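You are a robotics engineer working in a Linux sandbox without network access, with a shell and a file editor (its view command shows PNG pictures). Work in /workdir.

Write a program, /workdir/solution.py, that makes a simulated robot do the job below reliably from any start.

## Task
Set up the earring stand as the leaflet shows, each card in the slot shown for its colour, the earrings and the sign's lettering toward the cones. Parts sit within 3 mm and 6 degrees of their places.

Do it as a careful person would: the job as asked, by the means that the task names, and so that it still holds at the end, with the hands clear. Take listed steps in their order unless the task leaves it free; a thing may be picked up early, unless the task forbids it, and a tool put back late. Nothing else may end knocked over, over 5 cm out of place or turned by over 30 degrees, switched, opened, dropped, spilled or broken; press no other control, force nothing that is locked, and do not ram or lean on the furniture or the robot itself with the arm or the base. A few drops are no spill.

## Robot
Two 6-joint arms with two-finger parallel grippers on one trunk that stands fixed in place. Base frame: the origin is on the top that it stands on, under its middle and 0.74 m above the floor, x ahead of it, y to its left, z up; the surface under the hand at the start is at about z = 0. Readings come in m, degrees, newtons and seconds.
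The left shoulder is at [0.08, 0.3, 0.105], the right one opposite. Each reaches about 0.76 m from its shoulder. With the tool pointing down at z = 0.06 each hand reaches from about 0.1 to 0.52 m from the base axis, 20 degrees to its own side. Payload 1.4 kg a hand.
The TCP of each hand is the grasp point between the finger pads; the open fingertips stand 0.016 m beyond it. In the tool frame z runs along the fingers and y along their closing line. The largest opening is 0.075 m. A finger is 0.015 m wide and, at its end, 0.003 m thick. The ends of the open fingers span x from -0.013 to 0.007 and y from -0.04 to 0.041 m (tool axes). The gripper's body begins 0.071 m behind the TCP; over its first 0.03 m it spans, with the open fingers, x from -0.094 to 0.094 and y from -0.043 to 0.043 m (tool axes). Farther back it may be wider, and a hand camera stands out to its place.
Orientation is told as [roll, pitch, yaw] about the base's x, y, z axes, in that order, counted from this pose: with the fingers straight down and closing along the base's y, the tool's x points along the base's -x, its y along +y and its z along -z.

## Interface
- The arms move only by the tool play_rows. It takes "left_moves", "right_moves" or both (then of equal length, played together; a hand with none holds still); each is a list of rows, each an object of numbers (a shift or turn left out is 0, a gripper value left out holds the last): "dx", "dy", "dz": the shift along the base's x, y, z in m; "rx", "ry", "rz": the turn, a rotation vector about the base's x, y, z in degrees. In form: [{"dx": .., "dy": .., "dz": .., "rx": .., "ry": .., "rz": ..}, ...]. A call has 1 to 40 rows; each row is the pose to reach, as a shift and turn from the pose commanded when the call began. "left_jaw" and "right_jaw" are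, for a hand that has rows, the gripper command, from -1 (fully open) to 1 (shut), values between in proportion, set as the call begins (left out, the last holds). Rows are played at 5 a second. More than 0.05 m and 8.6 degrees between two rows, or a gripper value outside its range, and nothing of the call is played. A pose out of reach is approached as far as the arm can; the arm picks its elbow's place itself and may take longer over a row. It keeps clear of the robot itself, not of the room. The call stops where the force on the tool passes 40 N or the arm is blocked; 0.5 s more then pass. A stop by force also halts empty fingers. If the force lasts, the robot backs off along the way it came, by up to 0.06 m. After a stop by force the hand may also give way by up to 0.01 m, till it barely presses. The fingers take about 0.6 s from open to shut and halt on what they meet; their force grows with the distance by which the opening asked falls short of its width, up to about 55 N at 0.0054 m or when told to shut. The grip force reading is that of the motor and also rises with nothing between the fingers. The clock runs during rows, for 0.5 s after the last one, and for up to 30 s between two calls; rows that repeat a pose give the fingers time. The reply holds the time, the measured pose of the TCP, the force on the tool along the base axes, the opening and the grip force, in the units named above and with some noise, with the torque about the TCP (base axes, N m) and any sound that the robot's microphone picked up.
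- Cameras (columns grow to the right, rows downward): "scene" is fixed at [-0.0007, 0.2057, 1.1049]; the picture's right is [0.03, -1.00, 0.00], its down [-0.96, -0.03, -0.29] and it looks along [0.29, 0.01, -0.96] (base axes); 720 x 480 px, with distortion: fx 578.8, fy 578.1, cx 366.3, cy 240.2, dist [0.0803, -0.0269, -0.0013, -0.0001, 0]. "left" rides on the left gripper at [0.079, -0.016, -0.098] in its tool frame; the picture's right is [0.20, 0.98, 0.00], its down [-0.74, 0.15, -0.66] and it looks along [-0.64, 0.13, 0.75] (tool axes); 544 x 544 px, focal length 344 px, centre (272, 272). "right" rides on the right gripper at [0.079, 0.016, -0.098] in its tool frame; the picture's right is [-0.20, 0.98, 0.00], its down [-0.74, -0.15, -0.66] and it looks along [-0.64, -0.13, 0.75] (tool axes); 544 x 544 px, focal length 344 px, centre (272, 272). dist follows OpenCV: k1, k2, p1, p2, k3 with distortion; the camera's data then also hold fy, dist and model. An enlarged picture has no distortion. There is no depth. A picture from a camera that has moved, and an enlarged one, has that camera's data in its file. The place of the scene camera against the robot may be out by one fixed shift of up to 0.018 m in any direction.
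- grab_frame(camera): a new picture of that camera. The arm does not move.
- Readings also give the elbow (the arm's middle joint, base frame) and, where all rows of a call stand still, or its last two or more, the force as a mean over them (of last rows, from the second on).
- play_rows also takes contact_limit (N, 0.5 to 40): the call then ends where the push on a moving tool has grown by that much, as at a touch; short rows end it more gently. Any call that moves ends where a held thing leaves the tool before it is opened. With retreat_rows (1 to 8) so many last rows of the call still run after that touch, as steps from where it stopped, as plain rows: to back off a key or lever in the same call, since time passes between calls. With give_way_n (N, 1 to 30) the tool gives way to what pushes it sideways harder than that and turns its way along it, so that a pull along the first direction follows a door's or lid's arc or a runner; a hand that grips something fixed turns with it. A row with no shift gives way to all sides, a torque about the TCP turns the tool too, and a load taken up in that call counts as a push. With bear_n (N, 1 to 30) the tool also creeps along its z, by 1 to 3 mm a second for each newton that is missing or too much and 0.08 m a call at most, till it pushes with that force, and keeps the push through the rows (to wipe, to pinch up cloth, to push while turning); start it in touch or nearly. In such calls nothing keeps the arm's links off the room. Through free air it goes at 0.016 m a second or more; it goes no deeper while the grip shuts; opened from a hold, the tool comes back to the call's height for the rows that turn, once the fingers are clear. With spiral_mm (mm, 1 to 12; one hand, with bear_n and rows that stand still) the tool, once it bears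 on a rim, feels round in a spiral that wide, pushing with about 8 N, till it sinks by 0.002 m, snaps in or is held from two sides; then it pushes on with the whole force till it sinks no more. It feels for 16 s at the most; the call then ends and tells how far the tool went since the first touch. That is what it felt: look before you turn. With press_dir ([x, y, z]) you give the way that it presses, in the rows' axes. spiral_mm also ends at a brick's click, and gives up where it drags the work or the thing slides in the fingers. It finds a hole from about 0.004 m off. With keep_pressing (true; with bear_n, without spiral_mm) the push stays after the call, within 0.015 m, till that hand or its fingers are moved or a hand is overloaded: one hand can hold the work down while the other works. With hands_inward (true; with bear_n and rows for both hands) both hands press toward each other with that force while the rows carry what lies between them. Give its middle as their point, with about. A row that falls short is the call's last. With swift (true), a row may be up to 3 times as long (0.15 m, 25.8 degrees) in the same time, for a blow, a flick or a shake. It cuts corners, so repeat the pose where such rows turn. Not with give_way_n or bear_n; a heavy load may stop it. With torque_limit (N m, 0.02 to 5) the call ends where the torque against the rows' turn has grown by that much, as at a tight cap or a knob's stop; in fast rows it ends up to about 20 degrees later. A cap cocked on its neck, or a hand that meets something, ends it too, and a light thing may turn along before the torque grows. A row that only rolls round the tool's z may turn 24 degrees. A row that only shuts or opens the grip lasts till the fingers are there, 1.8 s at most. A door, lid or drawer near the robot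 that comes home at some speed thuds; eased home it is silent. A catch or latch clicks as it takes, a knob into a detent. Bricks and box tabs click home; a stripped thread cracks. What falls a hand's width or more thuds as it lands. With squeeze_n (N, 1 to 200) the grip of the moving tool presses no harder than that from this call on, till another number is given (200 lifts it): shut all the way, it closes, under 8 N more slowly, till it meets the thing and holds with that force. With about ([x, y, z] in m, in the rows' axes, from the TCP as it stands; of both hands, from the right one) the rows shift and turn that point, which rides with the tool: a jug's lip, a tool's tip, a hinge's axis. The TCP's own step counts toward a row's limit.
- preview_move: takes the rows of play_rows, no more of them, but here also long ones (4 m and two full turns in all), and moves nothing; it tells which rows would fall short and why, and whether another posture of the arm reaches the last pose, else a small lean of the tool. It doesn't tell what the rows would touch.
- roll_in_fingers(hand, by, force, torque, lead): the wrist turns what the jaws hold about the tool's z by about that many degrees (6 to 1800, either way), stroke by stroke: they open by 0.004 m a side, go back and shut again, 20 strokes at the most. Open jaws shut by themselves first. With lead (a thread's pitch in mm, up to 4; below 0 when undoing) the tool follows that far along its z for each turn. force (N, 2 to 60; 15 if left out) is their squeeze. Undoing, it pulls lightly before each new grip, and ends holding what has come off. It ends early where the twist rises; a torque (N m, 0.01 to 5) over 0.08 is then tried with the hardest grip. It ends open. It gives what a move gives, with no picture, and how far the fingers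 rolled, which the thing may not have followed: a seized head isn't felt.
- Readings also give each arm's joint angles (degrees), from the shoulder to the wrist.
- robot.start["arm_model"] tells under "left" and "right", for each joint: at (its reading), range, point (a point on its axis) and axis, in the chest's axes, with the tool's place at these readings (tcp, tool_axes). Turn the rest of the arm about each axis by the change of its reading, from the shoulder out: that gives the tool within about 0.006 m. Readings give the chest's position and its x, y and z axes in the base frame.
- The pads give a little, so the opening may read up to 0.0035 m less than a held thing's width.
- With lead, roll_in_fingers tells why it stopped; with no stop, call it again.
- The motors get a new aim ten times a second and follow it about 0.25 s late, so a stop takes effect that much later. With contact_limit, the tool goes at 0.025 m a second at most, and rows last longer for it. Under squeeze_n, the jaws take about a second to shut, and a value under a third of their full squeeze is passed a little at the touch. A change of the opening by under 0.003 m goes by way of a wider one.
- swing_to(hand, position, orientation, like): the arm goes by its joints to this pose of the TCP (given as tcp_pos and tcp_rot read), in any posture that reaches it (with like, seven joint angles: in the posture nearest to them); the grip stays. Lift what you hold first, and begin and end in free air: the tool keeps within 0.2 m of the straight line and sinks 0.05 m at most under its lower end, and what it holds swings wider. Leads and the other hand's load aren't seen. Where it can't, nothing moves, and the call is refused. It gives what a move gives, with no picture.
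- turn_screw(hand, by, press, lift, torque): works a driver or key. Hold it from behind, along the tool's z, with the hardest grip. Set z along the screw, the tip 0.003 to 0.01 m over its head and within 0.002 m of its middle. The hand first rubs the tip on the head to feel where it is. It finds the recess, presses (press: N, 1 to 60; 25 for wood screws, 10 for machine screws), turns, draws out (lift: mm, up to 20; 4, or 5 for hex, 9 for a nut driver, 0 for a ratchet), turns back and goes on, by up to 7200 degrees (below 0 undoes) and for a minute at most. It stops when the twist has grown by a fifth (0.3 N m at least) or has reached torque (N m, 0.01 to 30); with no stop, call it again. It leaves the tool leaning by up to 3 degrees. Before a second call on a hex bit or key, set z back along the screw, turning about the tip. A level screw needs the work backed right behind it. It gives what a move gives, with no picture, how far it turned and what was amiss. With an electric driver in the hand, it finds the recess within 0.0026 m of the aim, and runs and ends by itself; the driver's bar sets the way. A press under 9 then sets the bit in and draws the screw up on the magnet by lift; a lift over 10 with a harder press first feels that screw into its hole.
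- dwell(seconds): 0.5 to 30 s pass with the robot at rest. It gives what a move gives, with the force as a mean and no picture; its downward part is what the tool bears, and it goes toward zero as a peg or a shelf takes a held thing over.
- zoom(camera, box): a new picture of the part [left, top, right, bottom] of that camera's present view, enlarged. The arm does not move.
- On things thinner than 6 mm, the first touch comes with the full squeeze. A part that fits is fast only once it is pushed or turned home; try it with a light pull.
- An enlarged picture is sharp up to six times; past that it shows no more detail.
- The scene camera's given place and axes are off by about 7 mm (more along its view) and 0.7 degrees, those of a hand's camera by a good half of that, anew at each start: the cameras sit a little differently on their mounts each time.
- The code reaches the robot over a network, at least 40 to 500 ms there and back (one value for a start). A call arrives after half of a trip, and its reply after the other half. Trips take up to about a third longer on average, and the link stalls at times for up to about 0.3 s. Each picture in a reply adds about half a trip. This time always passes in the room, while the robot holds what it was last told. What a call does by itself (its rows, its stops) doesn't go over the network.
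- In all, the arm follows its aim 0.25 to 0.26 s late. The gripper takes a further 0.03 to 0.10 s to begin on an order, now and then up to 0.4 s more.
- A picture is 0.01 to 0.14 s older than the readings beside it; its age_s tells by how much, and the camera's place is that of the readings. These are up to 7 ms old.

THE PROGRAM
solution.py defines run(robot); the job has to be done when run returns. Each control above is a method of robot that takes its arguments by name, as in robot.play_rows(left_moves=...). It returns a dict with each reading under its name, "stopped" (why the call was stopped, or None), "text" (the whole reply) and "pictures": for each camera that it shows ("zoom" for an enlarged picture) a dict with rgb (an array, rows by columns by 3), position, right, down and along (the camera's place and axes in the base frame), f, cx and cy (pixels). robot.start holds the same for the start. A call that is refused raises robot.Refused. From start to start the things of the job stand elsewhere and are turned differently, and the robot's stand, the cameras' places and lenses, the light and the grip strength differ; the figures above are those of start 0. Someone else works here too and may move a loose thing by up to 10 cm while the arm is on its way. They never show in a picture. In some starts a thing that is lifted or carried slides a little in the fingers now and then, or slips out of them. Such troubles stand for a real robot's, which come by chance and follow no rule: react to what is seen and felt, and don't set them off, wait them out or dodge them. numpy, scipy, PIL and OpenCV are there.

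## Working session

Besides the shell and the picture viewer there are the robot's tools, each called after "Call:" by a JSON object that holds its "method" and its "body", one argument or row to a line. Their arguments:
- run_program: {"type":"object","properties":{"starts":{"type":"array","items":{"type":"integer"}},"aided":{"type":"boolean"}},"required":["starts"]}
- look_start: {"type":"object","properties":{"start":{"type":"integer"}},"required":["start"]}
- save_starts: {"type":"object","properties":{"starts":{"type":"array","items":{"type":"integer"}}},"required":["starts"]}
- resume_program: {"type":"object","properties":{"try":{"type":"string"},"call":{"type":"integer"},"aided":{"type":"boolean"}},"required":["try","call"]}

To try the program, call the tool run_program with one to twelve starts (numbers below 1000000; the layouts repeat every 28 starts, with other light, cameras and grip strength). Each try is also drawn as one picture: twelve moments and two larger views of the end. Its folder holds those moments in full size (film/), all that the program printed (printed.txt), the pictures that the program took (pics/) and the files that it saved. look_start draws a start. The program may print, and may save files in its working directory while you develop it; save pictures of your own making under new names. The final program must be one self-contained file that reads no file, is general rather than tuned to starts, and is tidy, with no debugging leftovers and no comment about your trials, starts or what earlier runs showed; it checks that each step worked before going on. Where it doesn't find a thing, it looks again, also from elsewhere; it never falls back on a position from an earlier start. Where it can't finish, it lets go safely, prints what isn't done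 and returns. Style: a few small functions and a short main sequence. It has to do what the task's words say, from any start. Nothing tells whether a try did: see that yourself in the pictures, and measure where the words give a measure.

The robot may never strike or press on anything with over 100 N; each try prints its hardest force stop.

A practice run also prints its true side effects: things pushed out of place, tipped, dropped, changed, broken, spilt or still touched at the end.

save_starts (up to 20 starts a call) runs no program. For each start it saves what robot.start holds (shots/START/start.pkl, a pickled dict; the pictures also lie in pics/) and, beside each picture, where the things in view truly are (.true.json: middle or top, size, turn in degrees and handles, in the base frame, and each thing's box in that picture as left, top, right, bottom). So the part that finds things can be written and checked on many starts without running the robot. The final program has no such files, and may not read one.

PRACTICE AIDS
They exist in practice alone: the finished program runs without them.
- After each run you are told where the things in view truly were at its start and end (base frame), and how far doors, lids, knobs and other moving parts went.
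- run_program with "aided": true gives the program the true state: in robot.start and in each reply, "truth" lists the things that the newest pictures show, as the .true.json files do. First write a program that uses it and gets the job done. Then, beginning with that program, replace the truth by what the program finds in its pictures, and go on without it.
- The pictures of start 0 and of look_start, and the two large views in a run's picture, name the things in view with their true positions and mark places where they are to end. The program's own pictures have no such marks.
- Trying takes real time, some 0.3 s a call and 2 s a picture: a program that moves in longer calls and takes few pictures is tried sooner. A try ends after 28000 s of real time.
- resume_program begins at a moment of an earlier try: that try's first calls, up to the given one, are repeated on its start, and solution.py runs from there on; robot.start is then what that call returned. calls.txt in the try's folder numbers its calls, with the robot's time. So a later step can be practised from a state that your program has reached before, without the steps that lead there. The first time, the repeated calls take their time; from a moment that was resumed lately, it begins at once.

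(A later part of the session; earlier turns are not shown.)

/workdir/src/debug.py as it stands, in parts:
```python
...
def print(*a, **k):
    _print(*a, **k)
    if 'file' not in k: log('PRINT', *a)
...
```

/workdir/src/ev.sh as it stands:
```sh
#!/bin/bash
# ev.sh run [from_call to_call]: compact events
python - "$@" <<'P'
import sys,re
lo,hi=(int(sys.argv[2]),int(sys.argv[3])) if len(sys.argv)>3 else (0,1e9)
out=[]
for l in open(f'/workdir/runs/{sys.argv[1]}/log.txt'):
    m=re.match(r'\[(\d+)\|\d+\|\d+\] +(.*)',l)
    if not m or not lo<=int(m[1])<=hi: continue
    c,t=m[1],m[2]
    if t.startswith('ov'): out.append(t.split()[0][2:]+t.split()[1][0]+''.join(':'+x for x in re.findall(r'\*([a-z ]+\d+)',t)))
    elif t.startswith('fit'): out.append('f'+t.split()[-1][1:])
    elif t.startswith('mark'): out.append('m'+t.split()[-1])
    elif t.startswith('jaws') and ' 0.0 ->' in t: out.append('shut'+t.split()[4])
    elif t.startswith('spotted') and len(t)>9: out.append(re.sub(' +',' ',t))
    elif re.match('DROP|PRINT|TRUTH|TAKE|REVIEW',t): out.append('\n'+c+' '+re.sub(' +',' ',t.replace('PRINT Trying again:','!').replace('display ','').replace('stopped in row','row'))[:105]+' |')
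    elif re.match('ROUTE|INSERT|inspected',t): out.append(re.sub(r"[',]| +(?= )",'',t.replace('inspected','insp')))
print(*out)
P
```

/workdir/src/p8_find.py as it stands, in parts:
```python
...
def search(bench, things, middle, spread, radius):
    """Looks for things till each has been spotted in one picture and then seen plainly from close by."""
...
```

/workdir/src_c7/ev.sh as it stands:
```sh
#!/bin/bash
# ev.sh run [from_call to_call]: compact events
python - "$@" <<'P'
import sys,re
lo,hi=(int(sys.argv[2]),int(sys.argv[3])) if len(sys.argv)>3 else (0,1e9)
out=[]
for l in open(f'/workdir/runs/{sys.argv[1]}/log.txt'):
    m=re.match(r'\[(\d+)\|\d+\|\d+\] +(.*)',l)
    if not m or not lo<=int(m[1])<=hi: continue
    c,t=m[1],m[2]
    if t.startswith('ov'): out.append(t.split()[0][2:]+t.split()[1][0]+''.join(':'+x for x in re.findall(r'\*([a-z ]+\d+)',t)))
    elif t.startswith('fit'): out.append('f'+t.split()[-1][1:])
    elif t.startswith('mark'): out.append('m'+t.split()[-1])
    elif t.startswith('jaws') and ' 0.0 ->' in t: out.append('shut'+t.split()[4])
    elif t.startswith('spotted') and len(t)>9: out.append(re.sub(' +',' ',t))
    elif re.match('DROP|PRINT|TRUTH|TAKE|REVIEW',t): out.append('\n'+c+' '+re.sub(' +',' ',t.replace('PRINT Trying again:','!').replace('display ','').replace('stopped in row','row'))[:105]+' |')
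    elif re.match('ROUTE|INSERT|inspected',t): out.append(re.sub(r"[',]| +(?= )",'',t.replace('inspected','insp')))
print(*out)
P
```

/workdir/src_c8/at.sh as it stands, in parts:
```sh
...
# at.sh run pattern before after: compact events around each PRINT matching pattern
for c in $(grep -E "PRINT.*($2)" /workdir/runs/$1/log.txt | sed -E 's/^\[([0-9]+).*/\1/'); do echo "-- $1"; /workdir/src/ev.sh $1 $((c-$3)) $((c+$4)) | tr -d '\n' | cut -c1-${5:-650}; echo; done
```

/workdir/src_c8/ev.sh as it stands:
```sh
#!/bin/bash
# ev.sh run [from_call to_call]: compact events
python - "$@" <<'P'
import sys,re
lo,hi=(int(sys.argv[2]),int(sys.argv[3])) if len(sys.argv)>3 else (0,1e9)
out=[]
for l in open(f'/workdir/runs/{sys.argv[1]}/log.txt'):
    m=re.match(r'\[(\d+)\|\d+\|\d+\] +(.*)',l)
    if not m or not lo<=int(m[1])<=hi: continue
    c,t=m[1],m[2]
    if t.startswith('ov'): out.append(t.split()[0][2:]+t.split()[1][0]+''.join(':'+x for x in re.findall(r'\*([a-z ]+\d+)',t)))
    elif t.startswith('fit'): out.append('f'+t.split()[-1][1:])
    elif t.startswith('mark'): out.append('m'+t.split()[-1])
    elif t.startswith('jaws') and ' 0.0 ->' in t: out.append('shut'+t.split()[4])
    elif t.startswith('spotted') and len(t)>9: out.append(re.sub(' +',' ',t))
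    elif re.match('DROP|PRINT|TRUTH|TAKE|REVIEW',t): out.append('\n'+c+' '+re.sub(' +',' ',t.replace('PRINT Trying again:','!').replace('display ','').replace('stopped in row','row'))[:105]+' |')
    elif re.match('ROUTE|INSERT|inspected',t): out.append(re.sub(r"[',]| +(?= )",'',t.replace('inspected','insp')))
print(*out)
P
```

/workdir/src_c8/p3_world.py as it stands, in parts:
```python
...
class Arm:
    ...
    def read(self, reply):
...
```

```bash
cd /workdir/src; cat p8_find.py p2_kit.py; cat drops.py
```

```text
# ---------------------------------------------------------------- looking for things

UP = np.array([0, 0, 1.0])


def hand_view(bench, arm):
    picture = bench.robot.grab_frame(camera=arm.name)["pictures"][arm.name]
    return View(picture, arm.camera, bench.things + arm.fingers, bench.arms)


def scene_view(bench, point, radius):
    """An enlarged picture of the scene camera around a point."""
    whole = View(bench.overview, bench.camera, [], [])
    point = apply(inv(bench.camera.pose()), np.array([point]))[0]
    half = whole.size / 2 * np.clip(2 * radius * whole.f / point[2] / whole.size[1], 1 / 6, 1)
    middle = np.clip(whole.project(point), half, whole.size - half)
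    picture = bench.robot.zoom(camera="scene", box=[int(v) for v in (*(middle - half), *(middle + half))])["pictures"]["zoom"]
    return View(picture, bench.camera, bench.things + [finger for arm in bench.arms for finger in arm.fingers], bench.arms)


def wider_doubts(bench, thing):
    """How far a thing may have slid: in the fingers, in its seat or rack, or on the table."""
    if thing.parent in bench.arms:
        return (6, 0.5, 6, 1, 8, 1), (3, 1, 3, 10, 5, 10), (20, 0.5, 20, 1, 20, 1)
    if thing.parent:
        return [thing.kind.play] + [(3, 3, 6, 4, 4, 2)] * bool(thing.seat or thing.failures)
    return [(8, 8, 0.1, 0.1, 0.1, 6)] + [(5, 5, 8, 8, 8, 4)] * any(rest.spread is ASKEW for rest in thing.rests)


def observe(bench, view, *wanted):
    """Corrects the belief by a picture. Tells for each thing that should show how well it matched."""
    belief, known = bench.belief, [thing for thing in bench.placed() if thing.eyes and thing is not bench.leaflet]
    match = align(view, known) if known else {}
    for thing in filter(Thing.found, wanted):
        if thing not in known or match.get(thing, 1) < GOOD_MATCH:
            match.update(align(view, [thing]))
        for spread in wider_doubts(bench, thing):
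            if match.get(thing, 1) < 0.85:
                before = belief.saved()
                thing.doubt(spread)
                quality = align(view, [thing]).get(thing, 0)
                if quality > max(0.72, match[thing] + 0.15):
                    match[thing] = quality
                else:
                    belief.x, belief.cov = before
    for thing, quality in match.items():
        thing.eyes += [view.eye()] * int(quality > GOOD_MATCH)
    return match


def vantage(bench, arm, points, distance, toward, unlike):
    """A free posture from which the hand's camera has a good view of these points, from a new side; and its cost."""
    q = random_postures(60000)
    cameras = arm.base.pose() @ joint_frames(arm.side, q)[-1] @ arm.camera.pivot
    target, eyes = np.mean(points, 0), cameras[:, :3, 3]
    local = np.einsum("nji,nj->ni", cameras[:, :3, :3], target - eyes)
    slopes, sight = local[:, :2] / np.maximum(local[:, 2:], 1e-3), (eyes - target) / norm(local, axis=1, keepdims=True)
    costs = 4 * norm(slopes - [0, -0.3], axis=1) + 5 * abs(np.log(np.maximum(local[:, 2], 1e-3) / distance))
    costs += 1.5 * norm((q - arm.q) * JOINT_REACH, axis=1) - 4 * sight @ toward + np.clip(q[:, 2] - 135, 0, None) / 10
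    for eye in unlike:
        costs += np.clip(3 - norm(eyes - eye, axis=1) / 0.05, 0, None)
    k = np.argsort(costs)[:600]
    k = k[gauge(bench, arm, load_points(arm))(q[k]) >= 0.03][:25]
    for i in k:
        costs[i] += 6 * hidden(bench, eyes[i], points).mean()
    return (q[k[costs[k].argmin()]], costs[k].min()) if len(k) else (None, np.inf)


def hidden(bench, eye, points):
    """Which of the points have something well before them, seen from the eye."""
    depth = np.full(len(points), np.inf)
    for thing in bench.placed():
        back = inv(thing.pose())
        depth = np.minimum(depth, thing.shape.cast((back @ np.r_[eye, 1])[:3], (points - eye) @ back[:3, :3].T)[0])
    return (1 - depth) * norm(points - eye, axis=1) > 0.03


def look_at(bench, points, distance, toward=UP, unlike=(), arms=None):
    """A view of these points by the camera of the free hand that is placed best for it."""
    options = [(*vantage(bench, arm, points, distance, toward, unlike), arm) for arm in arms or bench.arms if not arm.load]
    q, _, arm = min(options, key=lambda option: option[1], default=(None,) * 3)
    if q is None:
        raise NoWay("no place to look from was found")
    travel(bench, arm, q)
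    return hand_view(bench, arm)


def close_view(bench, thing, unlike):
    """A view of a thing's broad face from close by; the place that it is taken from is added to unlike."""
    sizes = thing.shape.high - thing.shape.low
    face = thing.pose()[:3, sizes.argmin()] * (np.ptp(np.sort(sizes)[:2]) > 0.02)
    face *= np.sign(face @ (-bench.plinth.pose()[:3, 1] if thing.seat else [-1, 0, 1]))
    view = look_at(bench, apply(thing.pose(), thing.shape.grid[::4]), 0.17 + 0.45 * sizes.max(), 0.7 * UP + 0.6 * face, unlike)
    unlike.append(view.eye())
    return view


def inspect(bench, thing):
    """Looks at a thing from up to three sides. Tells whether it is where it is thought to be."""
    unlike, misses = [], 0
    for _ in range(3):
        match = observe(bench, close_view(bench, thing, unlike), thing).get(thing)
        if match and match > 0.7:
            return True
        misses += match is not None and 1 + (match < 0.4)
        if misses >= 2:
            break
    return False


def looks(bench, middle, spread, radius):
    """Views by the scene camera and by the hands' cameras, always of the likely places that have been seen least."""
    spots = box(np.linspace(0.04, 0.62, 16), np.linspace(-0.48, 0.66, 30), [0.025])
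    needs = np.outer([1, 0.3], np.exp(-(((spots[:, :2] - middle[:2]) / spread) ** 2).sum(1) / 2) + 0.02)
    near, unlike = cdist(spots, spots) < radius, []
    while True:
        by_hand, k = np.unravel_index(np.argmax(needs ** 2 @ near), needs.shape)
        odds = needs[by_hand] * near[k]
        area = rng.choice(spots, 100, p=odds / odds.sum())
        needs[by_hand, near[k]] *= 0.6
        try:
            for arm in bench.arms[:2 - 2 * by_hand]:
                park(bench, arm, area)
            view = look_at(bench, area, 0.2 + radius / 2, unlike=unlike) if by_hand else scene_view(bench, area.mean(0), radius)
        except Trouble as trouble:
            print("Looking elsewhere:", trouble)
            view = scene_view(bench, area.mean(0), radius)
        unlike.append(view.eye())
        shows = view.inside(view.project(apply(inv(view.camera.pose()), spots)), 30) & ~view.blocked(spots, 0.01) & near[k]
        needs[:, shows] *= np.where(np.arange(2) == by_hand, 0.3, 0.7)[:, None]
        yield view


def search(bench, things, middle, spread, radius):
    """Looks for things till each has been spotted in one picture and then seen plainly from close by."""
    wide, spotted, unlike, near_misses = looks(bench, middle, spread, radius), [], [], np.full((1, 3), np.inf)
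    for _ in range(16 + 10 * len(things)):
        if not spotted:
            view = next(wide)
            observe(bench, view)
            spotted = spot(view, [thing for thing in things if not thing.found()])
        else:
            thing = spotted.pop(0)
            view = close_view(bench, thing, unlike)
            match = observe(bench, view, *dict.fromkeys((thing, bench.leaflet))).get(thing, 0)
            earlier = np.sum(norm(near_misses - thing.middle(), axis=1) < 0.015)
            if match < max(0.84 - 0.06 * earlier, 0.7) or overlaps(view, thing, thing.pose()):
                near_misses = np.vstack([near_misses] + [thing.middle()] * int(match > GOOD_MATCH))
                guess, thing.pivot = Guess(thing.pose(), thing.rests[0].spread), None
                spotted += spot(view, [thing], [guess])
        if not spotted and all(thing.found() for thing in things):
            return
    for thing in spotted:
        thing.pivot = None
    raise NotFound("not found: " + ", ".join(thing.name for thing in things if not thing.found()))


def fence_off(bench, unseen):
    """Keeps the arms off the walls and the next table, and above the height of whatever hasn't been seen yet."""
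    if bench.card_board.found():
        x, y = bench.card_board.pose()[:2, 3] / MM
        blocks = [((x + 395, 999), ALL, ALL), (ALL, (y + 880, 999), ALL), (ALL, (-999, y - 330), (0, 80))]
    else:
        blocks = [((660, 999), ALL, ALL), (ALL, (520, 999), ALL)]
    blocks += [((near, 999), ALL, (-99, height)) for near, height in ((-999, 0), (130, 70), (380, 250)) if height <= unseen]
    bench.fence.shape = Shape((None, [box(*block) for block in blocks] + [lathe([(30, 0), (30, 1000)])]))


def wake(bench, arm):
    """Learns from the fingers how the camera sits on the hand, and draws the arm up and back."""
    backdrop = Thing(bench.belief, "backdrop", Shape((GREY, [box(ALL, ALL, (300, 310))]))).put(arm, EYE, np.zeros(6))
    align(View(bench.robot.start["pictures"][arm.name], arm.camera, arm.fingers + [backdrop], []), arm.fingers)
    for goal in (arm.q + [0, -25, 20, -2, 0, 0], np.array([0, -25, 85, 70, 0, 0])):
        path = straight(arm.q, goal)
        follow(bench, arm, path, np.full(len(path), 0.03))


def loosen(bench):
    """Doubts anew what has been learnt of the arms, the cameras and the things on the table."""
    bench.belief.cov += 0.4 * bench.first_doubts
    for thing in bench.placed():
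        if thing.rests and not thing.parent:
            thing.doubt((6, 6, 0, 0, 0, 1.5))


def calibrate(bench):
    """Learns the errors of arms and cameras by looking at the plinth and the boards, and starts anew if the views disagree."""
    for attempt in range(3):
        matches = []
        if attempt:
            loosen(bench)
        for arm, board in zip(bench.arms, (bench.part_board, bench.card_board)):
            unlike = []
            park(bench, bench.other(arm))
            for thing in (board, bench.plinth, bench.plinth, board):
                view = look_at(bench, apply(thing.pose(), box(span(0, 0.16), span(0, 0.16), [0.02])), 0.28, unlike=unlike, arms=[arm])
                matches.append(observe(bench, view).get(thing, 1))
                unlike.append(view.eye())
        match = observe(bench, plain_view(bench, bench.plinth, 0.35))
        matches += [match.get(thing, 1) for thing in (bench.plinth, bench.card_board, bench.part_board)]
        if sorted(matches)[1] > 0.7:
            return


def colour_costs(view, cards):
    """How badly each card's colour, in any light, fits what shows at each card's place."""
    gains, costs = np.linspace(-1.2, 1, 23), np.zeros((len(cards), len(cards)))
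    lights = np.outer(np.exp(gains), (1, 0.95, 0.86))
    lit = np.log(np.minimum(np.array([card.shape.colour for card in cards])[:, None] * lights, 255) + 15)
    for place, card in enumerate(cards):
        points = apply(card.pose(), box(np.linspace(-20, 20, 9), [0], np.linspace(16, 60, 9)) * MM)
        local = apply(inv(view.camera.pose()), points)
        pixels, slant = view.project(local), (view.eye() - card.middle()) @ card.pose()[:3, 1] / local[0, 2]
        k = view.inside(pixels) & ~view.blocked(points) & (abs(view.render(view.scene(), pixels)[0] - local[:, 2]) < 0.004)
        if k.sum() > 20 and abs(slant) > 0.3:
            seen = np.log(np.median(sample(view.image, pixels[k]), axis=0) + 15)
            costs[:, place] = (((lit - seen) ** 2).sum(2) / 0.09 ** 2 + ((gains + 0.2) / 0.5) ** 2).min(1)
    return costs.clip(0, 20)


def assign(costs):
    """The cheapest place for each row, and by how much the next best assignment is dearer."""
    rows, places = linear_sum_assignment(costs)
    barred = [costs + 1e6 * np.outer(rows == row, rows == place) for row, place in zip(rows, places)]
    return places, min(each[linear_sum_assignment(each)].sum() for each in barred) - costs[rows, places].sum()


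def sort_cards(bench):
    """Tells by their colours which card stands where in the racks; in glare, their backs tell more than their fronts."""
    board, cards, costs, unlike = bench.card_board, list(bench.cards.values()), np.zeros((8, 8)), []
    for count, side in enumerate((-1, 0, 1, -1, 1, 0, 1, -1)):
        toward = 0.7 * (UP + side * board.pose()[:3, 1])
        view = look_at(bench, np.array([card.middle() for card in cards]), 0.27, toward, unlike) if side else scene_view(bench, board.middle(), 0.13)
        unlike.append(view.eye())
        if observe(bench, view, board).get(board, 0) > GOOD_MATCH:
            costs += colour_costs(view, cards)
        places, margin = assign(costs)
        if count and margin > 15 - 2 * count:
            for card, pivot in zip(cards, [cards[place].pivot for place in places]):
                card.pivot = pivot
            return observe(bench, view, *cards)
    raise Trouble("the cards' colours couldn't be told apart")


def find_leaflet(bench):
    """Looks for the leaflet, first of all behind the boards."""
    x, y, _ = (bench.card_board.middle() + bench.part_board.middle()) / 2 + [0.18, 0, 0]
    if not inspect(bench, lay(bench.leaflet, shift(x, y) @ rot("z", -90), (15, 25, *FLAT.spread[2:]))):
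        bench.leaflet.pivot = None
        search(bench, [bench.leaflet], (x, y), 0.15, 0.3)


def plain_view(bench, thing, radius):
    """A view of a thing by the scene camera, with the arms out of the way."""
    for arm in bench.arms:
        park(bench, arm, apply(thing.pose(), thing.shape.grid))
    return scene_view(bench, thing.middle(), radius)


def survey(bench):
    """Finds everything on the table."""
    for arm in bench.arms:
        wake(bench, arm)
    bench.first_doubts = bench.belief.cov.copy()
    fence_off(bench, 250)
    search(bench, [bench.plinth, bench.part_board, bench.card_board], (0.33, 0.1), (0.15, 0.4), 0.45)
    find_leaflet(bench)
    fence_off(bench, 70)
    face_right(plain_view(bench, bench.plinth, 0.2), bench.plinth)
    calibrate(bench)
    sort_cards(bench)
    view = close_view(bench, bench.sides[0], [])
    observe(bench, view, *bench.sides, bench.sign)
    for side in bench.sides:
        face_right(view, side)
    search(bench, bench.rails, bench.part_board.middle(), 0.25, 0.3)
    search(bench, bench.cones, bench.card_board.middle(), 0.25, 0.2)
    fence_off(bench, 0)


# ---------------------------------------------------------------- the kit

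SLATE, OAK, BEECH, WALNUT = (70, 75, 82), (215, 175, 115), (235, 195, 135), (125, 88, 72)
TEAK, NAVY, BRASS, CHALK = (175, 122, 82), (45, 50, 75), (200, 160, 50), (225, 222, 212)
GREY, BLACK, SHADE, PAPER = (145, 150, 160), (55, 55, 55), (18, 15, 13), (245, 242, 232)
CARD_COLOURS = {"yellow": (218, 175, 46), "blue": (48, 80, 140), "orange": (200, 98, 40), "black": (44, 42, 40),
                "red": (160, 46, 42), "white": (235, 232, 222), "green": (54, 102, 55), "pink": (218, 140, 165)}
ALL = (-999, 999)
CARD_X, SIDE_X, PEG_X = (-84, -28, 28, 84), (-120, 120), (-56, 56)
FOOT = 2.7


def sheet(corners, proud):
    """A patch of the leaflet, which leans back."""
    return [(x, 0.4856 * up + back - proud, FOOT + 0.8742 * up) for x, up in corners for back in (0, 1)]


PLINTH = Shape((SLATE, [box(span(0, 280), span(0, 184), (FOOT, 22))]),
               (SHADE, [slot(x, 20, 7.4, 91.4, 22) for x in SIDE_X]),
               (BRASS, [lathe([(3, 22), (3, 36)], x, -66, 12) for x in PEG_X]))
SIDE = Shape((OAK, carve((span(0, 6), span(0, 122), (0, 185)),
                         (ALL, (-61, 35.3), (90, 185)), (ALL, (-61, -14.5), (40, 185)),
                         (ALL, span(10, 23.4), (82, 185)), (ALL, span(-38, 23.4), (32, 185)),
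                         (ALL, span(48, 5.4), (165.5, 185))) + [box(span(0, 6), span(-2.5, 90), (-15, 0))]))
RAIL = Shape((WALNUT, carve((span(0, 270), span(0, 22), (0, 26)), *[(span(x, 7.4), ALL, (0, 7)) for x in SIDE_X])),
             (SHADE, [slot(x, 0, 51.4, 4.8, 26) for x in CARD_X]))
SIGN = Shape((NAVY, carve((span(0, 270), span(0, 4), (0, 48)), *[(span(x, 7.4), ALL, (0, 8)) for x in SIDE_X])))
CONE = Shape((CHALK, [lathe([(14, 0), (14, 15), (4, 54)], sides=20)]))
CARDS = {name: Shape((colour, [box(span(0, 48), span(0, 1.5), (0, 64))]),
                     (None, [np.vstack([box(span(x, 8), (-8, -0.75), (17, 34)), box(span(x, 2), (-3, -0.75), [46])])
                             for x in (-10, 10)]))
         for name, colour in CARD_COLOURS.items()}
PART_BOARD = Shape((BEECH, [box(span(0, 290), span(0, 260), (FOOT, 9))]),
                   (TEAK, [box(span(0, 280), span(109, 28), (9, 27))]
                    + [box(span(0, 140), span(y, 9.5), (9, 21.5)) for y in (31.75, 46.25)]))
CARD_BOARD = Shape((BEECH, [box(span(0, 260), span(0, 260), (FOOT, 9))]),
                   (TEAK, [box(span(0, 241), span(y, 22), (9, 23)) for y in (-5, 75)]))
LEAFLET = Shape((PAPER, [sheet([(-210.5, 0), (210.5, 0), (210.5, 300.6), (-210.5, 300.6)], 0)]),
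                (BLACK, [sheet([(49.5, 12), (154, 12), (154, 80), (49.5, 80)], 0.2),
                         sheet([(-197, 216.7), (-177, 236.7), (-106, 224.7), (-106, 221), (-121, 197), (-197, 212.7)], 0.2)]),
                (None, [[(x, y, z) for x in (-170, 170) for y, z in ((5, FOOT), (140, 245), (140, FOOT))]]))
TABLE = Shape((GREY, [box((-300, 1000), (-1200, 1200), (-30, -1.5))]))


# ================= DROP TESTS
import random
DROP = dict(plan={}, rnd=None, name=None)
ODDS = dict(side=0.25, rail=0.15, card=0.17, sign=0.55, cone=0.2)
_follow = follow
def follow(b, arm, path, gaps):
    part = arm.load
    if part and part.parent is arm and len(path) > 12:
        if not DROP['rnd']: DROP['rnd'] = random.Random(int(b.plinth.pose()[0, 3] * 1e6))
        if part not in DROP['plan']:
            DROP['plan'][part] = 1
            if DROP['rnd'].random() < ODDS[part.name.split()[-1]]:
                n = DROP['rnd'].randint(3, len(path) - 1)
                _follow(b, arm, path[:n], gaps[:n])
                log('DROP', part.name, 'at', part.middle() * 1e3, n, len(path)); DROP['name'] = part.name
                set_jaws(b, arm, min(0.075, arm.opening + 0.02)); set_jaws(b, arm, 0)
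                lose_load(arm); raise Trouble('test drop')
    return _follow(b, arm, path, gaps)
def carry_out(b, step):
    step = list(step)
    for _ in range(len(step) + 22):
        opts = open_options(b, step)
        if not opts: return
        c = choose(b, opts); bad = False
        try: mount(b, *c)
        except FAULTS as t: print('Trying again:', repr(t)); bad = isinstance(t, NotFound)
        c[0].tries = getattr(c[0], 'tries', 0) + 1
        if not c[0].seat and (bad or c[0].tries > 6):
            print('SKIPPED', c[0].name); step = [s for s in step if s[0] is not c[0]]
            for a in b.arms:
                if a.load: put_aside(b, a)
            if c[0].name in ('side', 'rail'): raise Trouble('structure')
def review(b, _r=review):
    parts = b.parts; b.parts = [p for p in parts if p.seat]; log('REVIEW'); _r(b); b.parts = parts; return True
_mount = mount
def mount(b, part, seats, route, ending):
    if part.found() and not part.parent and DROP['name'] == part.name and not getattr(part, 'dragged', 0):
        part.dragged = 1
        if DROP['rnd'].random() < 0.4 and part.name != 'cone': route = None; log('PRINT FORCED DRAG')
    return _mount(b, part, seats, route, ending)
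```

```bash
cd /workdir/runs; grep -H -B3 "left the tool" 0{14,15,16,17,18,19,20,21}*/log.txt | grep -v PRINT | grep "left the tool" | sed -e 's/  */ /g' | cut -c1-230; for f in $(grep -l "left the tool" 0{14,15,16,17,18,19,20,21}*/log.txt); do echo $f; grep -E "TAKE|INSERT|PRINT.*left the|spotted .*[a-z]" $f | grep -B2 -A1 "left the" | sed -e 's/  */ /g' | cut -c1-100; done | head -90
```

```text
018_start34/log.txt:[340|1892|249] r 29 follow err [153.4 40.7 52. ] F [0.5, -0.8, -0.6] op 0.1 rel [-159.5 -52.8 84.4 -22.5 17.8 14.8] stopped in row 18 (right hand): the held thing left the tool; the commanded pose is now the me
018_start34/log.txt:<run_path>.Trouble: the right arm was stopped: stopped in row 18 (right hand): the held thing left the tool; the commanded pose is now the measured one
018_start34/log.txt:<run_path>.Trouble: the right arm was stopped: stopped in row 18 (right hand): the held thing left the tool; the commanded pose is now the measured one
019_start39/log.txt:[317|1821|277] r 32 follow err [114. 112.9 -88.7] F [-1.1, 0.4, 0.3] op 6.4 stopped in row 25 (right hand): the held thing left the tool; the commanded pose is now the measured one heard: thud stopped in row 25
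019_start39/log.txt:[477|2742|468] r 14 follow err [0.5 0.2 1.5] F [-1.2, -0.4, 0.4] op 12.0 stopped in row 14 (right hand): the held thing left the tool; the commanded pose is now the measured one stopped in row 14 (right hand): 
019_start41/log.txt:[839|4759|850] r 26 follow err [-17.1 -36.3 -34.7] F [-0.1, -0.2, -1.0] op 9.2 stopped in row 15 (right hand): the held thing left the tool; the commanded pose is now the measured one heard: thud stopped in row
019_start64/log.txt:[162|935|138] l 24 follow err [ 6.5 16.5 13.5] F [-0.5, 0.9, -0.1] op 0.0 stopped in row 9 (left hand): the held thing left the tool; the commanded pose is now the measured one stopped in row 9 (left hand): the
020_start99/log.txt:[343|1681|219] r 26 follow err [ 305.1 124.8 -284.9] F [1.1, 0.6, -1.1] op 23.7 stopped in row 7 (right hand): the held thing left the tool; the commanded pose is now the measured one stopped in row 7 (right ha
021_start114/log.txt:[539|3426|478] r 16 follow err [-0.6 -1.3 0.4] F [0.2, 0.3, -1.7] op 11.2 stopped in row 16 (right hand): the held thing left the tool; the commanded pose is now the measured one heard: thud stopped in row 16 
021_start118/log.txt:[529|3051|436] l 28 follow err [128.8 315.4 -95.9] F [0.2, 0.2, 0.3] op 0.0 stopped in row 7 (left hand): the held thing left the tool; the commanded pose is now the measured one stopped in row 7 (left hand): 
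021_start120/log.txt:[136|871|138] l 20 follow err [-59.5 221.2 32.2] F [0.6, 0.8, 0.2] op 0.0 stopped in row 9 (left hand): the held thing left the tool; the commanded pose is now the measured one stopped in row 9 (left hand): th
021_start132/log.txt:[652|3612|513] r 20 follow err [-94.8 38.5 -51.9] F [0.5, 0.0, 0.5] op 0.0 stopped in row 8 (right hand): the held thing left the tool; the commanded pose is now the measured one heard: thud stopped in row 8 (
021_start132/log.txt:[723|3859|544] l 50 follow err [ 172.4 -225.4 189.7] F [0.1, -0.1, 0.5] op 0.0 stopped in row 17 (left hand): the held thing left the tool; the commanded pose is now the measured one heard: thud, thud stopped 
018_start34/log.txt
019_start39/log.txt
[297|1739|263] TAKE black card right at [ 0. 0. 62.] z [-0.7 0. -0.7] x [ 0.7 -0. -0.7]
[307|1783|272] TAKE blue card right at [ 0. 10.6 37.2] z [-0. -1. 0.3] x [ 0. -0.3 -1. ]
[317|1821|277] PRINT Trying again: the right arm was stopped: stopped in row 25 (right hand): the he
[322|1840|284] spotted blue card [113.6 -3.9 3. ] yaw 119 up -0.02
--
[440|2591|450] INSERT black card
[454|2652|457] TAKE yellow card right at [ -0. -16.9 35.5] z [0. 1. 0.3] x [ 0. 0.3 -1. ]
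[477|2742|468] PRINT Trying again: the right arm was stopped: stopped in row 14 (right hand): the he
[482|2756|471] spotted yellow card [ 464.7 -333.8 5.8] yaw -15 up 0.00
--
[759|4172|740] spotted red card [440.8 36. 3.9] yaw 3 up -0.10
[762|4197|744] TAKE red card left at [-4.5 16.9 32. ] z [ 0.3 -1. 0. ] x [-1. -0.3 -0. ]
[770|4227|747] PRINT Trying again: the left arm was stopped: stopped in row 1 (left hand): the held 
[779|4267|755] spotted red card [444.3 39.3 4.2] yaw 176 up -0.14
019_start41/log.txt
[821|4674|838] spotted white card [306.1 -91.9 25.2] yaw -59 up 0.14
[824|4699|841] TAKE white card right at [ -0. -15.2 31.2] z [0. 0.9 0.5] x [ 0. 0.5 -0.9]
[839|4759|850] PRINT Trying again: the right arm was stopped: stopped in row 15 (right hand): the he
[845|4785|856] spotted white card [226.5 108.9 25.8] yaw 176 up -0.02
019_start64/log.txt
[149|877|125] spotted rail [323.7 491.8 19.3] yaw 78 up -0.02
[151|895|131] TAKE rail left at [-100. 8. 13.] z [-0. -1. 0.] x [-1. 0. -0.]
[162|935|138] PRINT Trying again: the left arm was stopped: stopped in row 9 (left hand): the held t
[167|965|144] spotted rail [344.2 507.6 19.3] yaw 86 up -0.02
--
[696|3239|460] TAKE white card right at [ -0. -17.5 20. ] z [0. 1. 0.] x [ 0. 0. -1.]
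[708|3272|463] TAKE white card left at [ 0. 0. 62.] z [-0.3 0. -1. ] x [ 1. -0. -0.3]
[715|3299|467] PRINT Trying again: the left arm was stopped: stopped in row 1 (right hand): the held
[724|3342|473] spotted white card [216.1 79.2 11.9] yaw -126 up -0.11
020_start99/log.txt
[315|1590|209] INSERT yellow card
[330|1644|216] TAKE blue card right at [ 2.8 -10.6 32. ] z [-0.3 1. -0. ] x [-1. -0.3 0. ]
[343|1681|219] PRINT Trying again: the right arm was stopped: stopped in row 7 (right hand): the hel
[349|1702|223] spotted blue card [ 402. -340.4 27.8] yaw -75 up -0.25
021_start114/log.txt
[506|3231|451] spotted yellow card [433. 146.9 18.1] yaw -109 up -0.18
[508|3250|454] TAKE yellow card right at [ -0. -15.2 31.2] z [0. 0.9 0.5] x [ 0. 0.5 -0.9]
[539|3426|478] PRINT Trying again: Trouble('the right arm was stopped: stopped in row 16 (right hand
[545|3464|488] spotted yellow card [ 340.8 -319.3 4.7] yaw -78 up -0.00
021_start118/log.txt
[520|3022|432] TAKE sign left at [-80. 0. 40.] z [-0.5 0. -0.9] x [-0.9 0. 0.5]
[528|3044|435] INSERT sign
[529|3051|436] PRINT Trying again: the left arm was stopped: stopped in row 7 (left hand): the held 
[534|3088|447] spotted sign [403.5 352. 17.4] yaw 90 up 0.32
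021_start120/log.txt
[124|816|130] TAKE rail left at [ 0. 0. 21.] z [ 0.3 0. -1. ] x [-1. 0. -0.3]
[135|857|136] INSERT rail
[136|871|138] PRINT Trying again: the left arm was stopped: stopped in row 9 (left hand): the held t
[142|923|149] spotted rail [154.6 541.9 12.9] yaw 83 up -1.00
021_start124/log.txt
[528|3095|427] spotted green card [435.5 -77.8 17. ] yaw 167 up -0.06
[530|3113|431] TAKE green card right at [ 0. 15.2 11.3] z [-0. -0.9 0.5] x [ 0. -0.5 -0.9]
[539|3132|434] PRINT Trying again: the right arm was stopped: stopped in row 1 (right hand): the hel
[547|3167|440] TAKE sign left at [100. 0. 40.] z [ 0.5 0. -0.9] x [ 0.9 -0. 0.5]
021_start132/log.txt
[624|3484|497] TAKE pink card left at [-16. 0. 62.] z [ 1. 0. -0.3] x [-0.3 0. -1. ]
[643|3570|508] TAKE pink card right at [0. 0. 2.] z [-0.9 0. 0.5] x [0.5 0. 0.9]
[652|3612|513] PRINT Trying again: the right arm was stopped: stopped in row 8 (right hand): the hel
[682|3724|531] spotted pink card [184.3 102.6 4.2] yaw -105 up -0.04
--
[712|3813|540] TAKE pink card left at [ 0. 0. 62.] z [ 0. 0. -1.] x [ 1. -0. 0.]
[721|3845|542] INSERT pink card
[723|3859|544] PRINT Trying again: the left arm was stopped: stopped in row 17 (left hand): the held
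[728|3881|553] spotted pink card [467. 90. 6.3] yaw -88 up 0.05
```

```bash
cd /workdir/src; grep -n -E "DROP|SKIPPED" ../runs/021_start130/log.txt ../runs/021_start132/log.txt | cut -c1-120; c=$(grep -E "DROP yellow" ../runs/021_start130/log.txt | sed -E 's/^\[([0-9]+).*/\1/'); ./ev.sh 021_start130 $c $((c+190)) | cut -c1-260 | head -48
```

```text
../runs/021_start130/log.txt:171:[107|865|155] DROP side at [424.2 371.2 152.5] 27 73
../runs/021_start130/log.txt:407:[273|2151|393] DROP yellow card at [ 325.3 -194.2   70.4] 5 94
../runs/021_start130/log.txt:756:[496|3761|740] PRINT SKIPPED yellow card
../runs/021_start130/log.txt:868:[588|4051|782] DROP sign at [491.3 130.4 332.3] 80 98
../runs/021_start132/log.txt:160:[122|737|106] DROP rail at [257.2 573.3 109.2] 34 82
../runs/021_start132/log.txt:319:[223|1428|213] DROP yellow card at [355.8 -72.2 241.6] 35 127
../runs/021_start132/log.txt:399:[287|1741|249] DROP orange card at [347.6  18.2 143.2] 29 71
../runs/021_start132/log.txt:848:[613|3419|484] DROP pink card at [336.9 -26.6 115.7] 21 82
../runs/021_start132/log.txt:1016:[730|3894|556] PRINT SKIPPED pink card
../runs/021_start132/log.txt:1030:[739|3922|559] DROP sign at [441.3 402.2 215.7] 36 69

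273 DROP yellow card at [ 325.3 -194.2 70.4] 5 94 | shut0.9 
275 ! test drop | 105s:plin93 
281 TRUTH yellow card [0.3, -0.2, 0.015] -77.0 103 [0.002, 0.027] | 106r:yell84 insp yellow card True [ 309.4 -197.4 39. ] yaw -91 up 0.96 ROUTE blue card [right] 0.8 
282 TAKE blue card right at [ 0. 0. 62.] z [-0.7 0. -0.7] x [ 0.7 -0. -0.7] | 107r:blue97 shut1.1 
288 TRUTH yellow card [0.3, -0.2, 0.015] -77.0 103 [0.002, 0.028] | 108r:blue93 INSERT blue card 109r:blue89 110s:plin83 111r:blue100 112s 113r:blue100 114r:blue100 ROUTE orange card [right] 1.1 
303 TAKE orange card right at [ 0. 0. 62.] z [-0.5 0. -0.9] x [ 0.9 -0. -0.5] | 115r:oran90 shut0.4 116r:oran65 INSERT orange card 117r:oran91 118s 119r:oran90 120s 121r:oran95 122r:oran96 ROUTE black card [right] 3.3 
326 TAKE black card right at [ 0. 0. 62.] z [-0.5 0. -0.9] x [ 0.9 -0. -0.5] | 123r:blac93 shut0.7 124r:blac83 INSERT black card 125r:blac67 126s 127r:blac100 128s 129r:blac83 130r:blac100 ROUTE yellow card [left right left] 19.8 
347 TAKE yellow card left at [-16. 0. 62.] z [ 0.5 0. -0.9] x [-0.9 0. -0.5] | 131l:yell27 
351 ! the yellow card isn't where it was | 132s:plin99 133r:yell74 insp yellow card True [ 306.7 -197.6 37.3] yaw -90 up 0.96 ROUTE yellow card [left right left] 22.8 
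358 TAKE yellow card left at [16. 0. 62.] z [ 0.7 0. -0.7] x [-0.7 0. -0.7] | 134l:yell20 shut0.1 135l:yell36 
367 TAKE yellow card right at [0. 0. 2.] z [-0.9 0. 0.5] x [0.5 0. 0.9] | 136r:yell18 
370 ! the yellow card isn't where it was | 137l:yell27 138s:plin95 ROUTE yellow card [left right left] 20.1 
378 TAKE yellow card right at [16. 0. 2.] z [0.9 0. 0.5] x [-0.5 -0. 0.9] | 139r:yell13 
381 ! the yellow card isn't where it was | 140l:yell10 141s:plin92 142s f.73 spotted yellow card [415. 367.8 57.1] yaw -159 up -0.26 143l:yell67:leaf98 f.00 144s f.00 145r f.79 spotted yellow card [ 312.4 -168.1 64.4] yaw -48 up -0.79 146r:yell40:leaf81 f.98 s
400 PRINT FORCED DRAG | 
400 PRINT DRAG yellow card [ 297.7 -200.5 13. ] yaw -78 up -0.22 | shut0.1 148r:yell89 
407 PRINT DRAGGED to [ 271.7 -215.5 13.1] | 
407 ! no way to its place was found for the yellow card | 
411 TRUTH yellow card [0.298, -0.201, 0.014] -77.0 103 [0.002, 0.027] | 149s:plin93 150r:yell80 insp yellow card True [ 301.1 -198.5 33.7] yaw -90 up 0.89 ROUTE yellow card [left right left] 25.0 
415 TAKE yellow card left at [22. 0. 57.] z [ 0.5 0. -0.9] x [-0.9 0. -0.5] | 151l:yell12 
419 ! the yellow card isn't where it was | 152s:plin96 153r:yell75 insp yellow card True [ 299.7 -198.9 32.5] yaw -90 up 0.86 ROUTE yellow card [left right left] 31.2 
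426 TAKE yellow card left at [ 0. 0. 62.] z [ 0.3 0. -1. ] x [-1. 0. -0.3] | 154l:yell21 shut0.1 155l:yell41 156l:yell42 m0.00 m0.00 m0.00 m0.00 157s:yell5 m0.01 m0.00 m-0.41 m0.00 158s:yell10 m-0.13 m0.00 m-0.17 m0.00 159r:yell5 m-0.17 m0.00 m-0.16 m0.00 160s
452 ! it can't be told which way round the yellow card is | 163l:yell17 164s:plin91 165s f.79 spotted yellow card [394.5 356.2 36.8] yaw 73 up -0.70 166l:yell39:leaf100 f.28 167s f.69 spotted yellow card [422.6 379.3 63.2] yaw -144 up -0.38
```

```bash
cd /workdir/runs; python - <<'E'
import re,glob,collections
H=collections.Counter();low=[];E=[]
for f in sorted(glob.glob('0[12][089]_*/log.txt')+glob.glob('021*/log.txt')):
    L=open(f).read().split('\n');cur=None
    for i,l in enumerate(L):
        if 'TAKE' in l: cur=l if 'card' in l else None
        if 'PRINT DRAG' in l: cur='drag'
        m=re.search(r'jaws . 0.0 -> ([\d.-]+)',l)
        if m and cur=='drag': E.append(float(m[1]));cur=None
        elif m and cur:
            o=float(m[1]);cur=None
            if o>3: continue
            nxt='\n'.join(L[i+1:i+30]).split('TAKE')[0]
            ms=[int(x) for x in re.findall(r'(?:left|right) .*\*(?!plin)[a-z ]{3,4}(\d+)',nxt)]
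            ops=re.findall(r' op ([\d.-]+)',nxt)[:3]
            H[o]+=1
            if o<.35 or (ms and ms[0]<50): low.append((f[:12],l[1:5],o,ms[:3],'PRINT' in nxt))
print(sorted(H.items()));print('empty',E)
for x in low[:70]: print(*x,end=' | ')
E
```

```text
[(0.0, 4), (0.1, 3), (0.2, 12), (0.3, 18), (0.4, 32), (0.5, 60), (0.6, 80), (0.7, 82), (0.8, 55), (0.9, 32), (1.0, 15), (1.1, 10), (1.2, 2)]
empty [0.2, 0.0, 0.0, 0.0, 0.0, 0.5, 0.0, 0.0, 0.2, 0.2, 0.1, 0.0, 0.0, 0.0, 0.0, 0.1, 0.0, 0.0, 0.2, 0.1, 0.1, 0.0, 0.0, 0.0, 0.0, 0.2, 0.1, 0.0, 0.0, 0.2, 0.0, 0.1, 0.2, 0.0, 0.1, 0.0]
018_start34/ 274| 0.3 [95, 78, 94] False | 018_start39/ 220| 0.3 [42] False | 018_start40/ 220| 0.3 [81, 99, 100] False | 018_start40/ 310| 0.3 [92, 96, 99] False | 019_start39/ 806| 0.0 [76, 74, 91] True | 019_start41/ 489| 0.7 [46, 58, 76] True | 019_start41/ 668| 0.2 [15, 36, 84] True | 019_start41/ 779| 0.2 [] False | 019_start45/ 311| 0.3 [86, 100, 100] True | 019_start51/ 261| 0.3 [] False | 019_start51/ 314| 0.3 [77] False | 019_start66/ 265| 0.2 [] False | 019_start66/ 275| 0.3 [100, 100, 98] False | 019_start66/ 357| 0.3 [95, 68] True | 019_start74/ 409| 0.2 [] False | 020_start100 353| 0.2 [93, 85, 94] False | 020_start103 264| 0.3 [] False | 020_start104 304| 0.2 [] False | 020_start104 374| 0.2 [96, 92, 87] False | 020_start110 401| 0.3 [] False | 020_start111 312| 0.3 [90, 90, 95] False | 020_start87/ 212| 0.2 [95, 89, 85] False | 020_start99/ 292| 0.2 [78, 94, 96] False | 020_start99/ 376| 0.2 [] False | 021_start113 215| 0.1 [67, 100, 96] False | 021_start113 236| 0.3 [80, 97, 96] False | 021_start116 357| 0.3 [96, 97, 100] False | 021_start120 309| 0.3 [] False | 021_start120 392| 0.0 [] True | 021_start120 471| 0.0 [35] False | 021_start122 230| 0.3 [97, 86, 75] False | 021_start122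 317| 0.2 [] False | 021_start124 461| 0.0 [3] True | 021_start130 364| 0.1 [36] False | 021_start130 432| 0.1 [41, 42, 5] False | 021_start132 248| 0.3 [] False | 021_start132 634| 0.3 [96, 98] False | 021_start41/ 281| 0.2 [74] False | 
```

```bash
cd /workdir/runs; python - <<'E'
import re,glob,collections,numpy as np
H=[];E=[];S=[]
for f in sorted(glob.glob('0[12][089]_*/log.txt')+glob.glob('021*/log.txt')):
    L=open(f).read().split('\n');cur=None
    for i,l in enumerate(L):
        if 'TAKE' in l: cur=l if 'card' in l else None
        if 'PRINT DRAG' in l: cur='drag'
        m=re.search(r'jaws (.) 0.0 -> ([\d.-]+)',l)
        if m and cur:
            o=[float(m[2])]
            for x in L[i+1:i+60]:
                if 'jaws '+m[1] in x or 'left the' in x: break
                k=re.search(r'\] +%s \d+ \w+ err.* op ([\d.-]+)'%m[1],x)
                if k: o.append(float(k[1]))
            if o[0]<3 and len(o)>3:
                (E if cur=='drag' else H).append((round(np.mean(o[:4]),2),f[:12],l[1:5],o[:8]));S.append(np.std(o,ddof=1))
            cur=None
print(np.median(S));print(np.percentile([h[0] for h in H],[0,1,2,5,25,50,75,100]))
for h in sorted(H)[:14]: print(h)
print(sorted(e[0] for e in E))
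E
```

```text
0.0
[0.   0.1  0.2  0.3  0.5  0.62 0.8  1.2 ]
(np.float64(0.0), '021_start120', '471|', [0.0, 0.0, 0.0, 0.0, 0.0])
(np.float64(0.1), '021_start113', '215|', [0.1, 0.1, 0.1, 0.1, 0.1, 0.1])
(np.float64(0.1), '021_start130', '364|', [0.1, 0.1, 0.1, 0.1, 0.1])
(np.float64(0.1), '021_start130', '432|', [0.1, 0.1, 0.1, 0.1, 0.1, 0.1, 0.1])
(np.float64(0.2), '020_start100', '353|', [0.2, 0.2, 0.2, 0.2, 0.2, 0.2, 0.2, 0.2])
(np.float64(0.2), '020_start104', '374|', [0.2, 0.2, 0.2, 0.2, 0.2])
(np.float64(0.2), '020_start87/', '212|', [0.2, 0.2, 0.2, 0.2, 0.2, 0.3])
(np.float64(0.2), '020_start99/', '292|', [0.2, 0.2, 0.2, 0.2, 0.2, 0.2, 0.2])
(np.float64(0.3), '018_start34/', '274|', [0.3, 0.3, 0.3, 0.3, 0.3])
(np.float64(0.3), '018_start40/', '220|', [0.3, 0.3, 0.3, 0.3, 0.3, 0.3, 0.3, 0.3])
(np.float64(0.3), '018_start40/', '310|', [0.3, 0.3, 0.3, 0.3, 0.3, 0.3])
(np.float64(0.3), '019_start51/', '314|', [0.3, 0.3, 0.3, 0.3, 0.3])
(np.float64(0.3), '019_start66/', '275|', [0.3, 0.3, 0.3, 0.3, 0.3])
(np.float64(0.3), '020_start111', '312|', [0.3, 0.3, 0.3, 0.3, 0.3, 0.3, 0.3, 0.3])
[np.float64(0.0), np.float64(0.0), np.float64(0.0), np.float64(0.0), np.float64(0.0), np.float64(0.0), np.float64(0.0), np.float64(0.0), np.float64(0.0), np.float64(0.0), np.float64(0.0), np.float64(0.0), np.float64(0.0), np.float64(0.0), np.float64(0.0), np.float64(0.0), np.float64(0.0), np.float64(0.0), np.float64(0.0), np.float64(0.0), np.float64(0.0), np.float64(0.1), np.float64(0.1), np.float64(0.1), np.float64(0.1), np.float64(0.1), np.float64(0.1), np.float64(0.1), np.float64(0.2), np.float64(0.2), np.float64(0.2), np.float64(0.2), np.float64(0.2), np.float64(0.35)]
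```

```bash
cd /workdir/runs; python - <<'E'
import re,glob,numpy as np
for f in sorted(glob.glob('021*/log.txt')):
    L=open(f).read().split('\n')
    for i,l in enumerate(L):
        if 'PRINT DRAG ' in l:
            seg=L[i+1:i+25];j=next((k for k,x in enumerate(seg) if 'DRAGGED' in x),None)
            if j is None or any('Trying' in x for x in seg[:j]): continue
            a=np.array(re.search(r'DRAG .*\[(.*?)\]',l)[1].split(),float);b=np.array(re.search(r'to \[(.*?)\]',seg[j])[1].split(),float)
            d=[x for x in seg[:j] if ' drag err' in x][0]
            name=l.split('DRAG ')[1].split(' [')[0]
            tr=lambda ls:[re.search(r'TRUTH .*?\[(.*?)\] (\S+) (\S+)',x).groups() for x in ls if 'TRUTH' in x and name.split()[0] in x]
            t0=tr(L[:i])[-1:];t1=tr(L[i+j:i+j+40])[:1]
            mv=''
            if t0 and t1: mv=((np.array(eval(t1[0][0]))-np.array(eval(t0[0][0])))*1e3).round(),'tilt',t0[0][2],t1[0][2]
            print(f[9:12],name[:6],'z%.0f'%a[2],(b-a)[:2].round(),re.sub(' +',' ',re.search(r'err.*F \[.*?\]',d)[0]),*mv)
E
```

```text
114 yellow z20 [-52. -30.] err [ 0.8 0.4 -1.4] F [0.7, 1.7, 0.2] [ -2. -12.  -3.] tilt 107 101
114 sign z38 [-16. -58.] err [ 0.5 -0.1 0.3] F [0.8, 1.2, 1.1] [ -9.  -8. -16.] tilt 110 125
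116 rail z12 [-61. -35.] err [ 0.2 1.9 -0. ] F [0.8, 0.5, -0.1] [ 90. 222. -13.] tilt 66 90
116 rail z11 [-40. -70.] err [ 1.6 -0.6 -1.6] F [1.6, 0.0, -0.6] [141. 322. -49.] tilt 0 90
118 orange z19 [ 68. -18.] err [-42.4 6.7 7.1] F [-8.2, 0.0, 9.5] [1. 1. 0.] tilt 90 90
118 orange z17 [ 20. -35.] err [1.1 0.8 1.1] F [0.0, 0.0, 1.1] [0. 0. 0.] tilt 90 90
118 orange z19 [ 61. -35.] err [ 0.9 -0.2 0.2] F [-1.1, 2.0, -0.8] [-1.  1.  0.] tilt 90 90
118 orange z23 [ 64. -34.] err [ 0.7 -0.4 1.8] F [-0.2, 1.1, -0.8] [1. 0. 0.] tilt 90 90
118 orange z22 [ 35. -35.] err [-0.3 -0. 0.2] F [-0.7, 2.9, -0.5] [ 0. -1.  0.] tilt 90 91
118 orange z24 [  0. -30.] err [ 0.5 -0.4 0.7] F [0.3, 0.7, 0.7] [ 0. -1.  0.] tilt 90 91
118 sign z19 [-77.  21.] err [42.9 2.2 18. ] F [4.0, -0.6, 8.3] [-20.  12.   3.] tilt 107 113
120 red ca z4 [-58. -16.] err [14.5 6.1 11.4] F [1.4, -0.2, 1.3] [0. 1. 0.] tilt 90 90
120 red ca z5 [-70. -39.] err [9.2 2.7 2.1] F [2.1, 0.4, 1.1] [ 0.  0. -1.] tilt 90 90
120 red ca z9 [-0. 20.] err [ 6. 1.9 11.2] F [-1.1, -1.1, 1.1] [ 3.  4. -4.] tilt 90 90
120 red ca z11 [-0. 30.] err [3.3 2. 8.9] F [-1.0, 0.2, 0.8] [ 1. 20. -6.] tilt 90 90
120 red ca z6 [-36. -60.] err [6.1 1.4 9.1] F [3.0, 1.9, -0.2] [-1. -1.  0.] tilt 90 90
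120 red ca z3 [-7. 31.] err [4.7 0.7 7.7] F [-2.5, -2.3, 0.2] [-2.  8.  0.] tilt 90 90
124 green  z23 [-16. -58.] err [7.5 9.5 9.7] F [0.3, 1.1, 2.4] [  1. -36.   0.] tilt 92 94
130 yellow z13 [-26. -15.] err [21.4 13.4 14.7] F [1.2, 1.6, 5.9] [-2. -1. -1.] tilt 103 103
132 yellow z20 [-21. -77.] err [13.4 16.9 11.2] F [1.0, 2.3, 4.1] [ -8. -46.   0.] tilt 90 90
132 yellow z15 [ 21. -81.] err [ 4.6 15.7 14.8] F [-0.6, 2.0, 5.9] [ 20. -47.  -5.] tilt 90 78
132 yellow z13 [ 21. -77.] err [-0.5 2.2 0.2] F [-0.6, 1.5, 0.7] [-2. -2.  0.] tilt 78 78
132 yellow z12 [  2. -82.] err [ 0.1 1.9 -0.3] F [0.4, -0.7, 0.4] [  3. -29.  -2.] tilt 78 70
132 sign z47 [-60.   0.] err [ 1. -2.2 1.2] F [1.9, 1.7, 0.0] [-14.  18. -19.] tilt 27 102
41/ orange z9 [-0. 40.] err [ 2.2 -2.7 4.3] F [1.4, -0.1, 0.7] [  3.   4. -11.] tilt 102 90
41/ orange z-2 [ 0. 60.] err [ 9.6 -12.3 15.5] F [0.4, -2.1, 4.9] [10. 47.  0.] tilt 90 90
41/ orange z-4 [-48. -13.] err [15.8 -0.1 11.3] F [2.4, 0.1, 3.0] [-29.  -7.   0.] tilt 90 90
41/ orange z-4 [21. 77.] err [-0.3 -9.3 10.1] F [-1.7, -2.1, 2.9] [21. 64.  0.] tilt 90 90
41/ orange z5 [ 0. 40.] err [ 2.3 -2.1 4. ] F [0.2, -0.8, 1.0] [ 4. 24.  0.] tilt 90 90
41/ orange z5 [-0. 60.] err [ 2.2 -7.6 10. ] F [-0.7, -0.8, 1.6] [ 4. 44.  0.] tilt 90 90
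41/ sign z20 [-21. -77.] err [ 0.1 -0.9 0.4] F [0.1, 0.9, 0.1] [-2. -4. -3.] tilt 41 54
41/ sign z16 [-21. -77.] err [0.2 0.9 0.3] F [2.4, 0.2, 0.5] [  1. -14. -10.] tilt 54 80
41/ sign z9 [  0. -80.] err [-3.3 9.9 9.4] F [-1.3, 3.0, 2.2] [ -8. -53.  -4.] tilt 80 91
41/ sign z2 [-68.  18.] err [17.5 -5.1 11.3] F [2.4, -0.3, 1.8] [-25.   2.   0.] tilt 90 90
```

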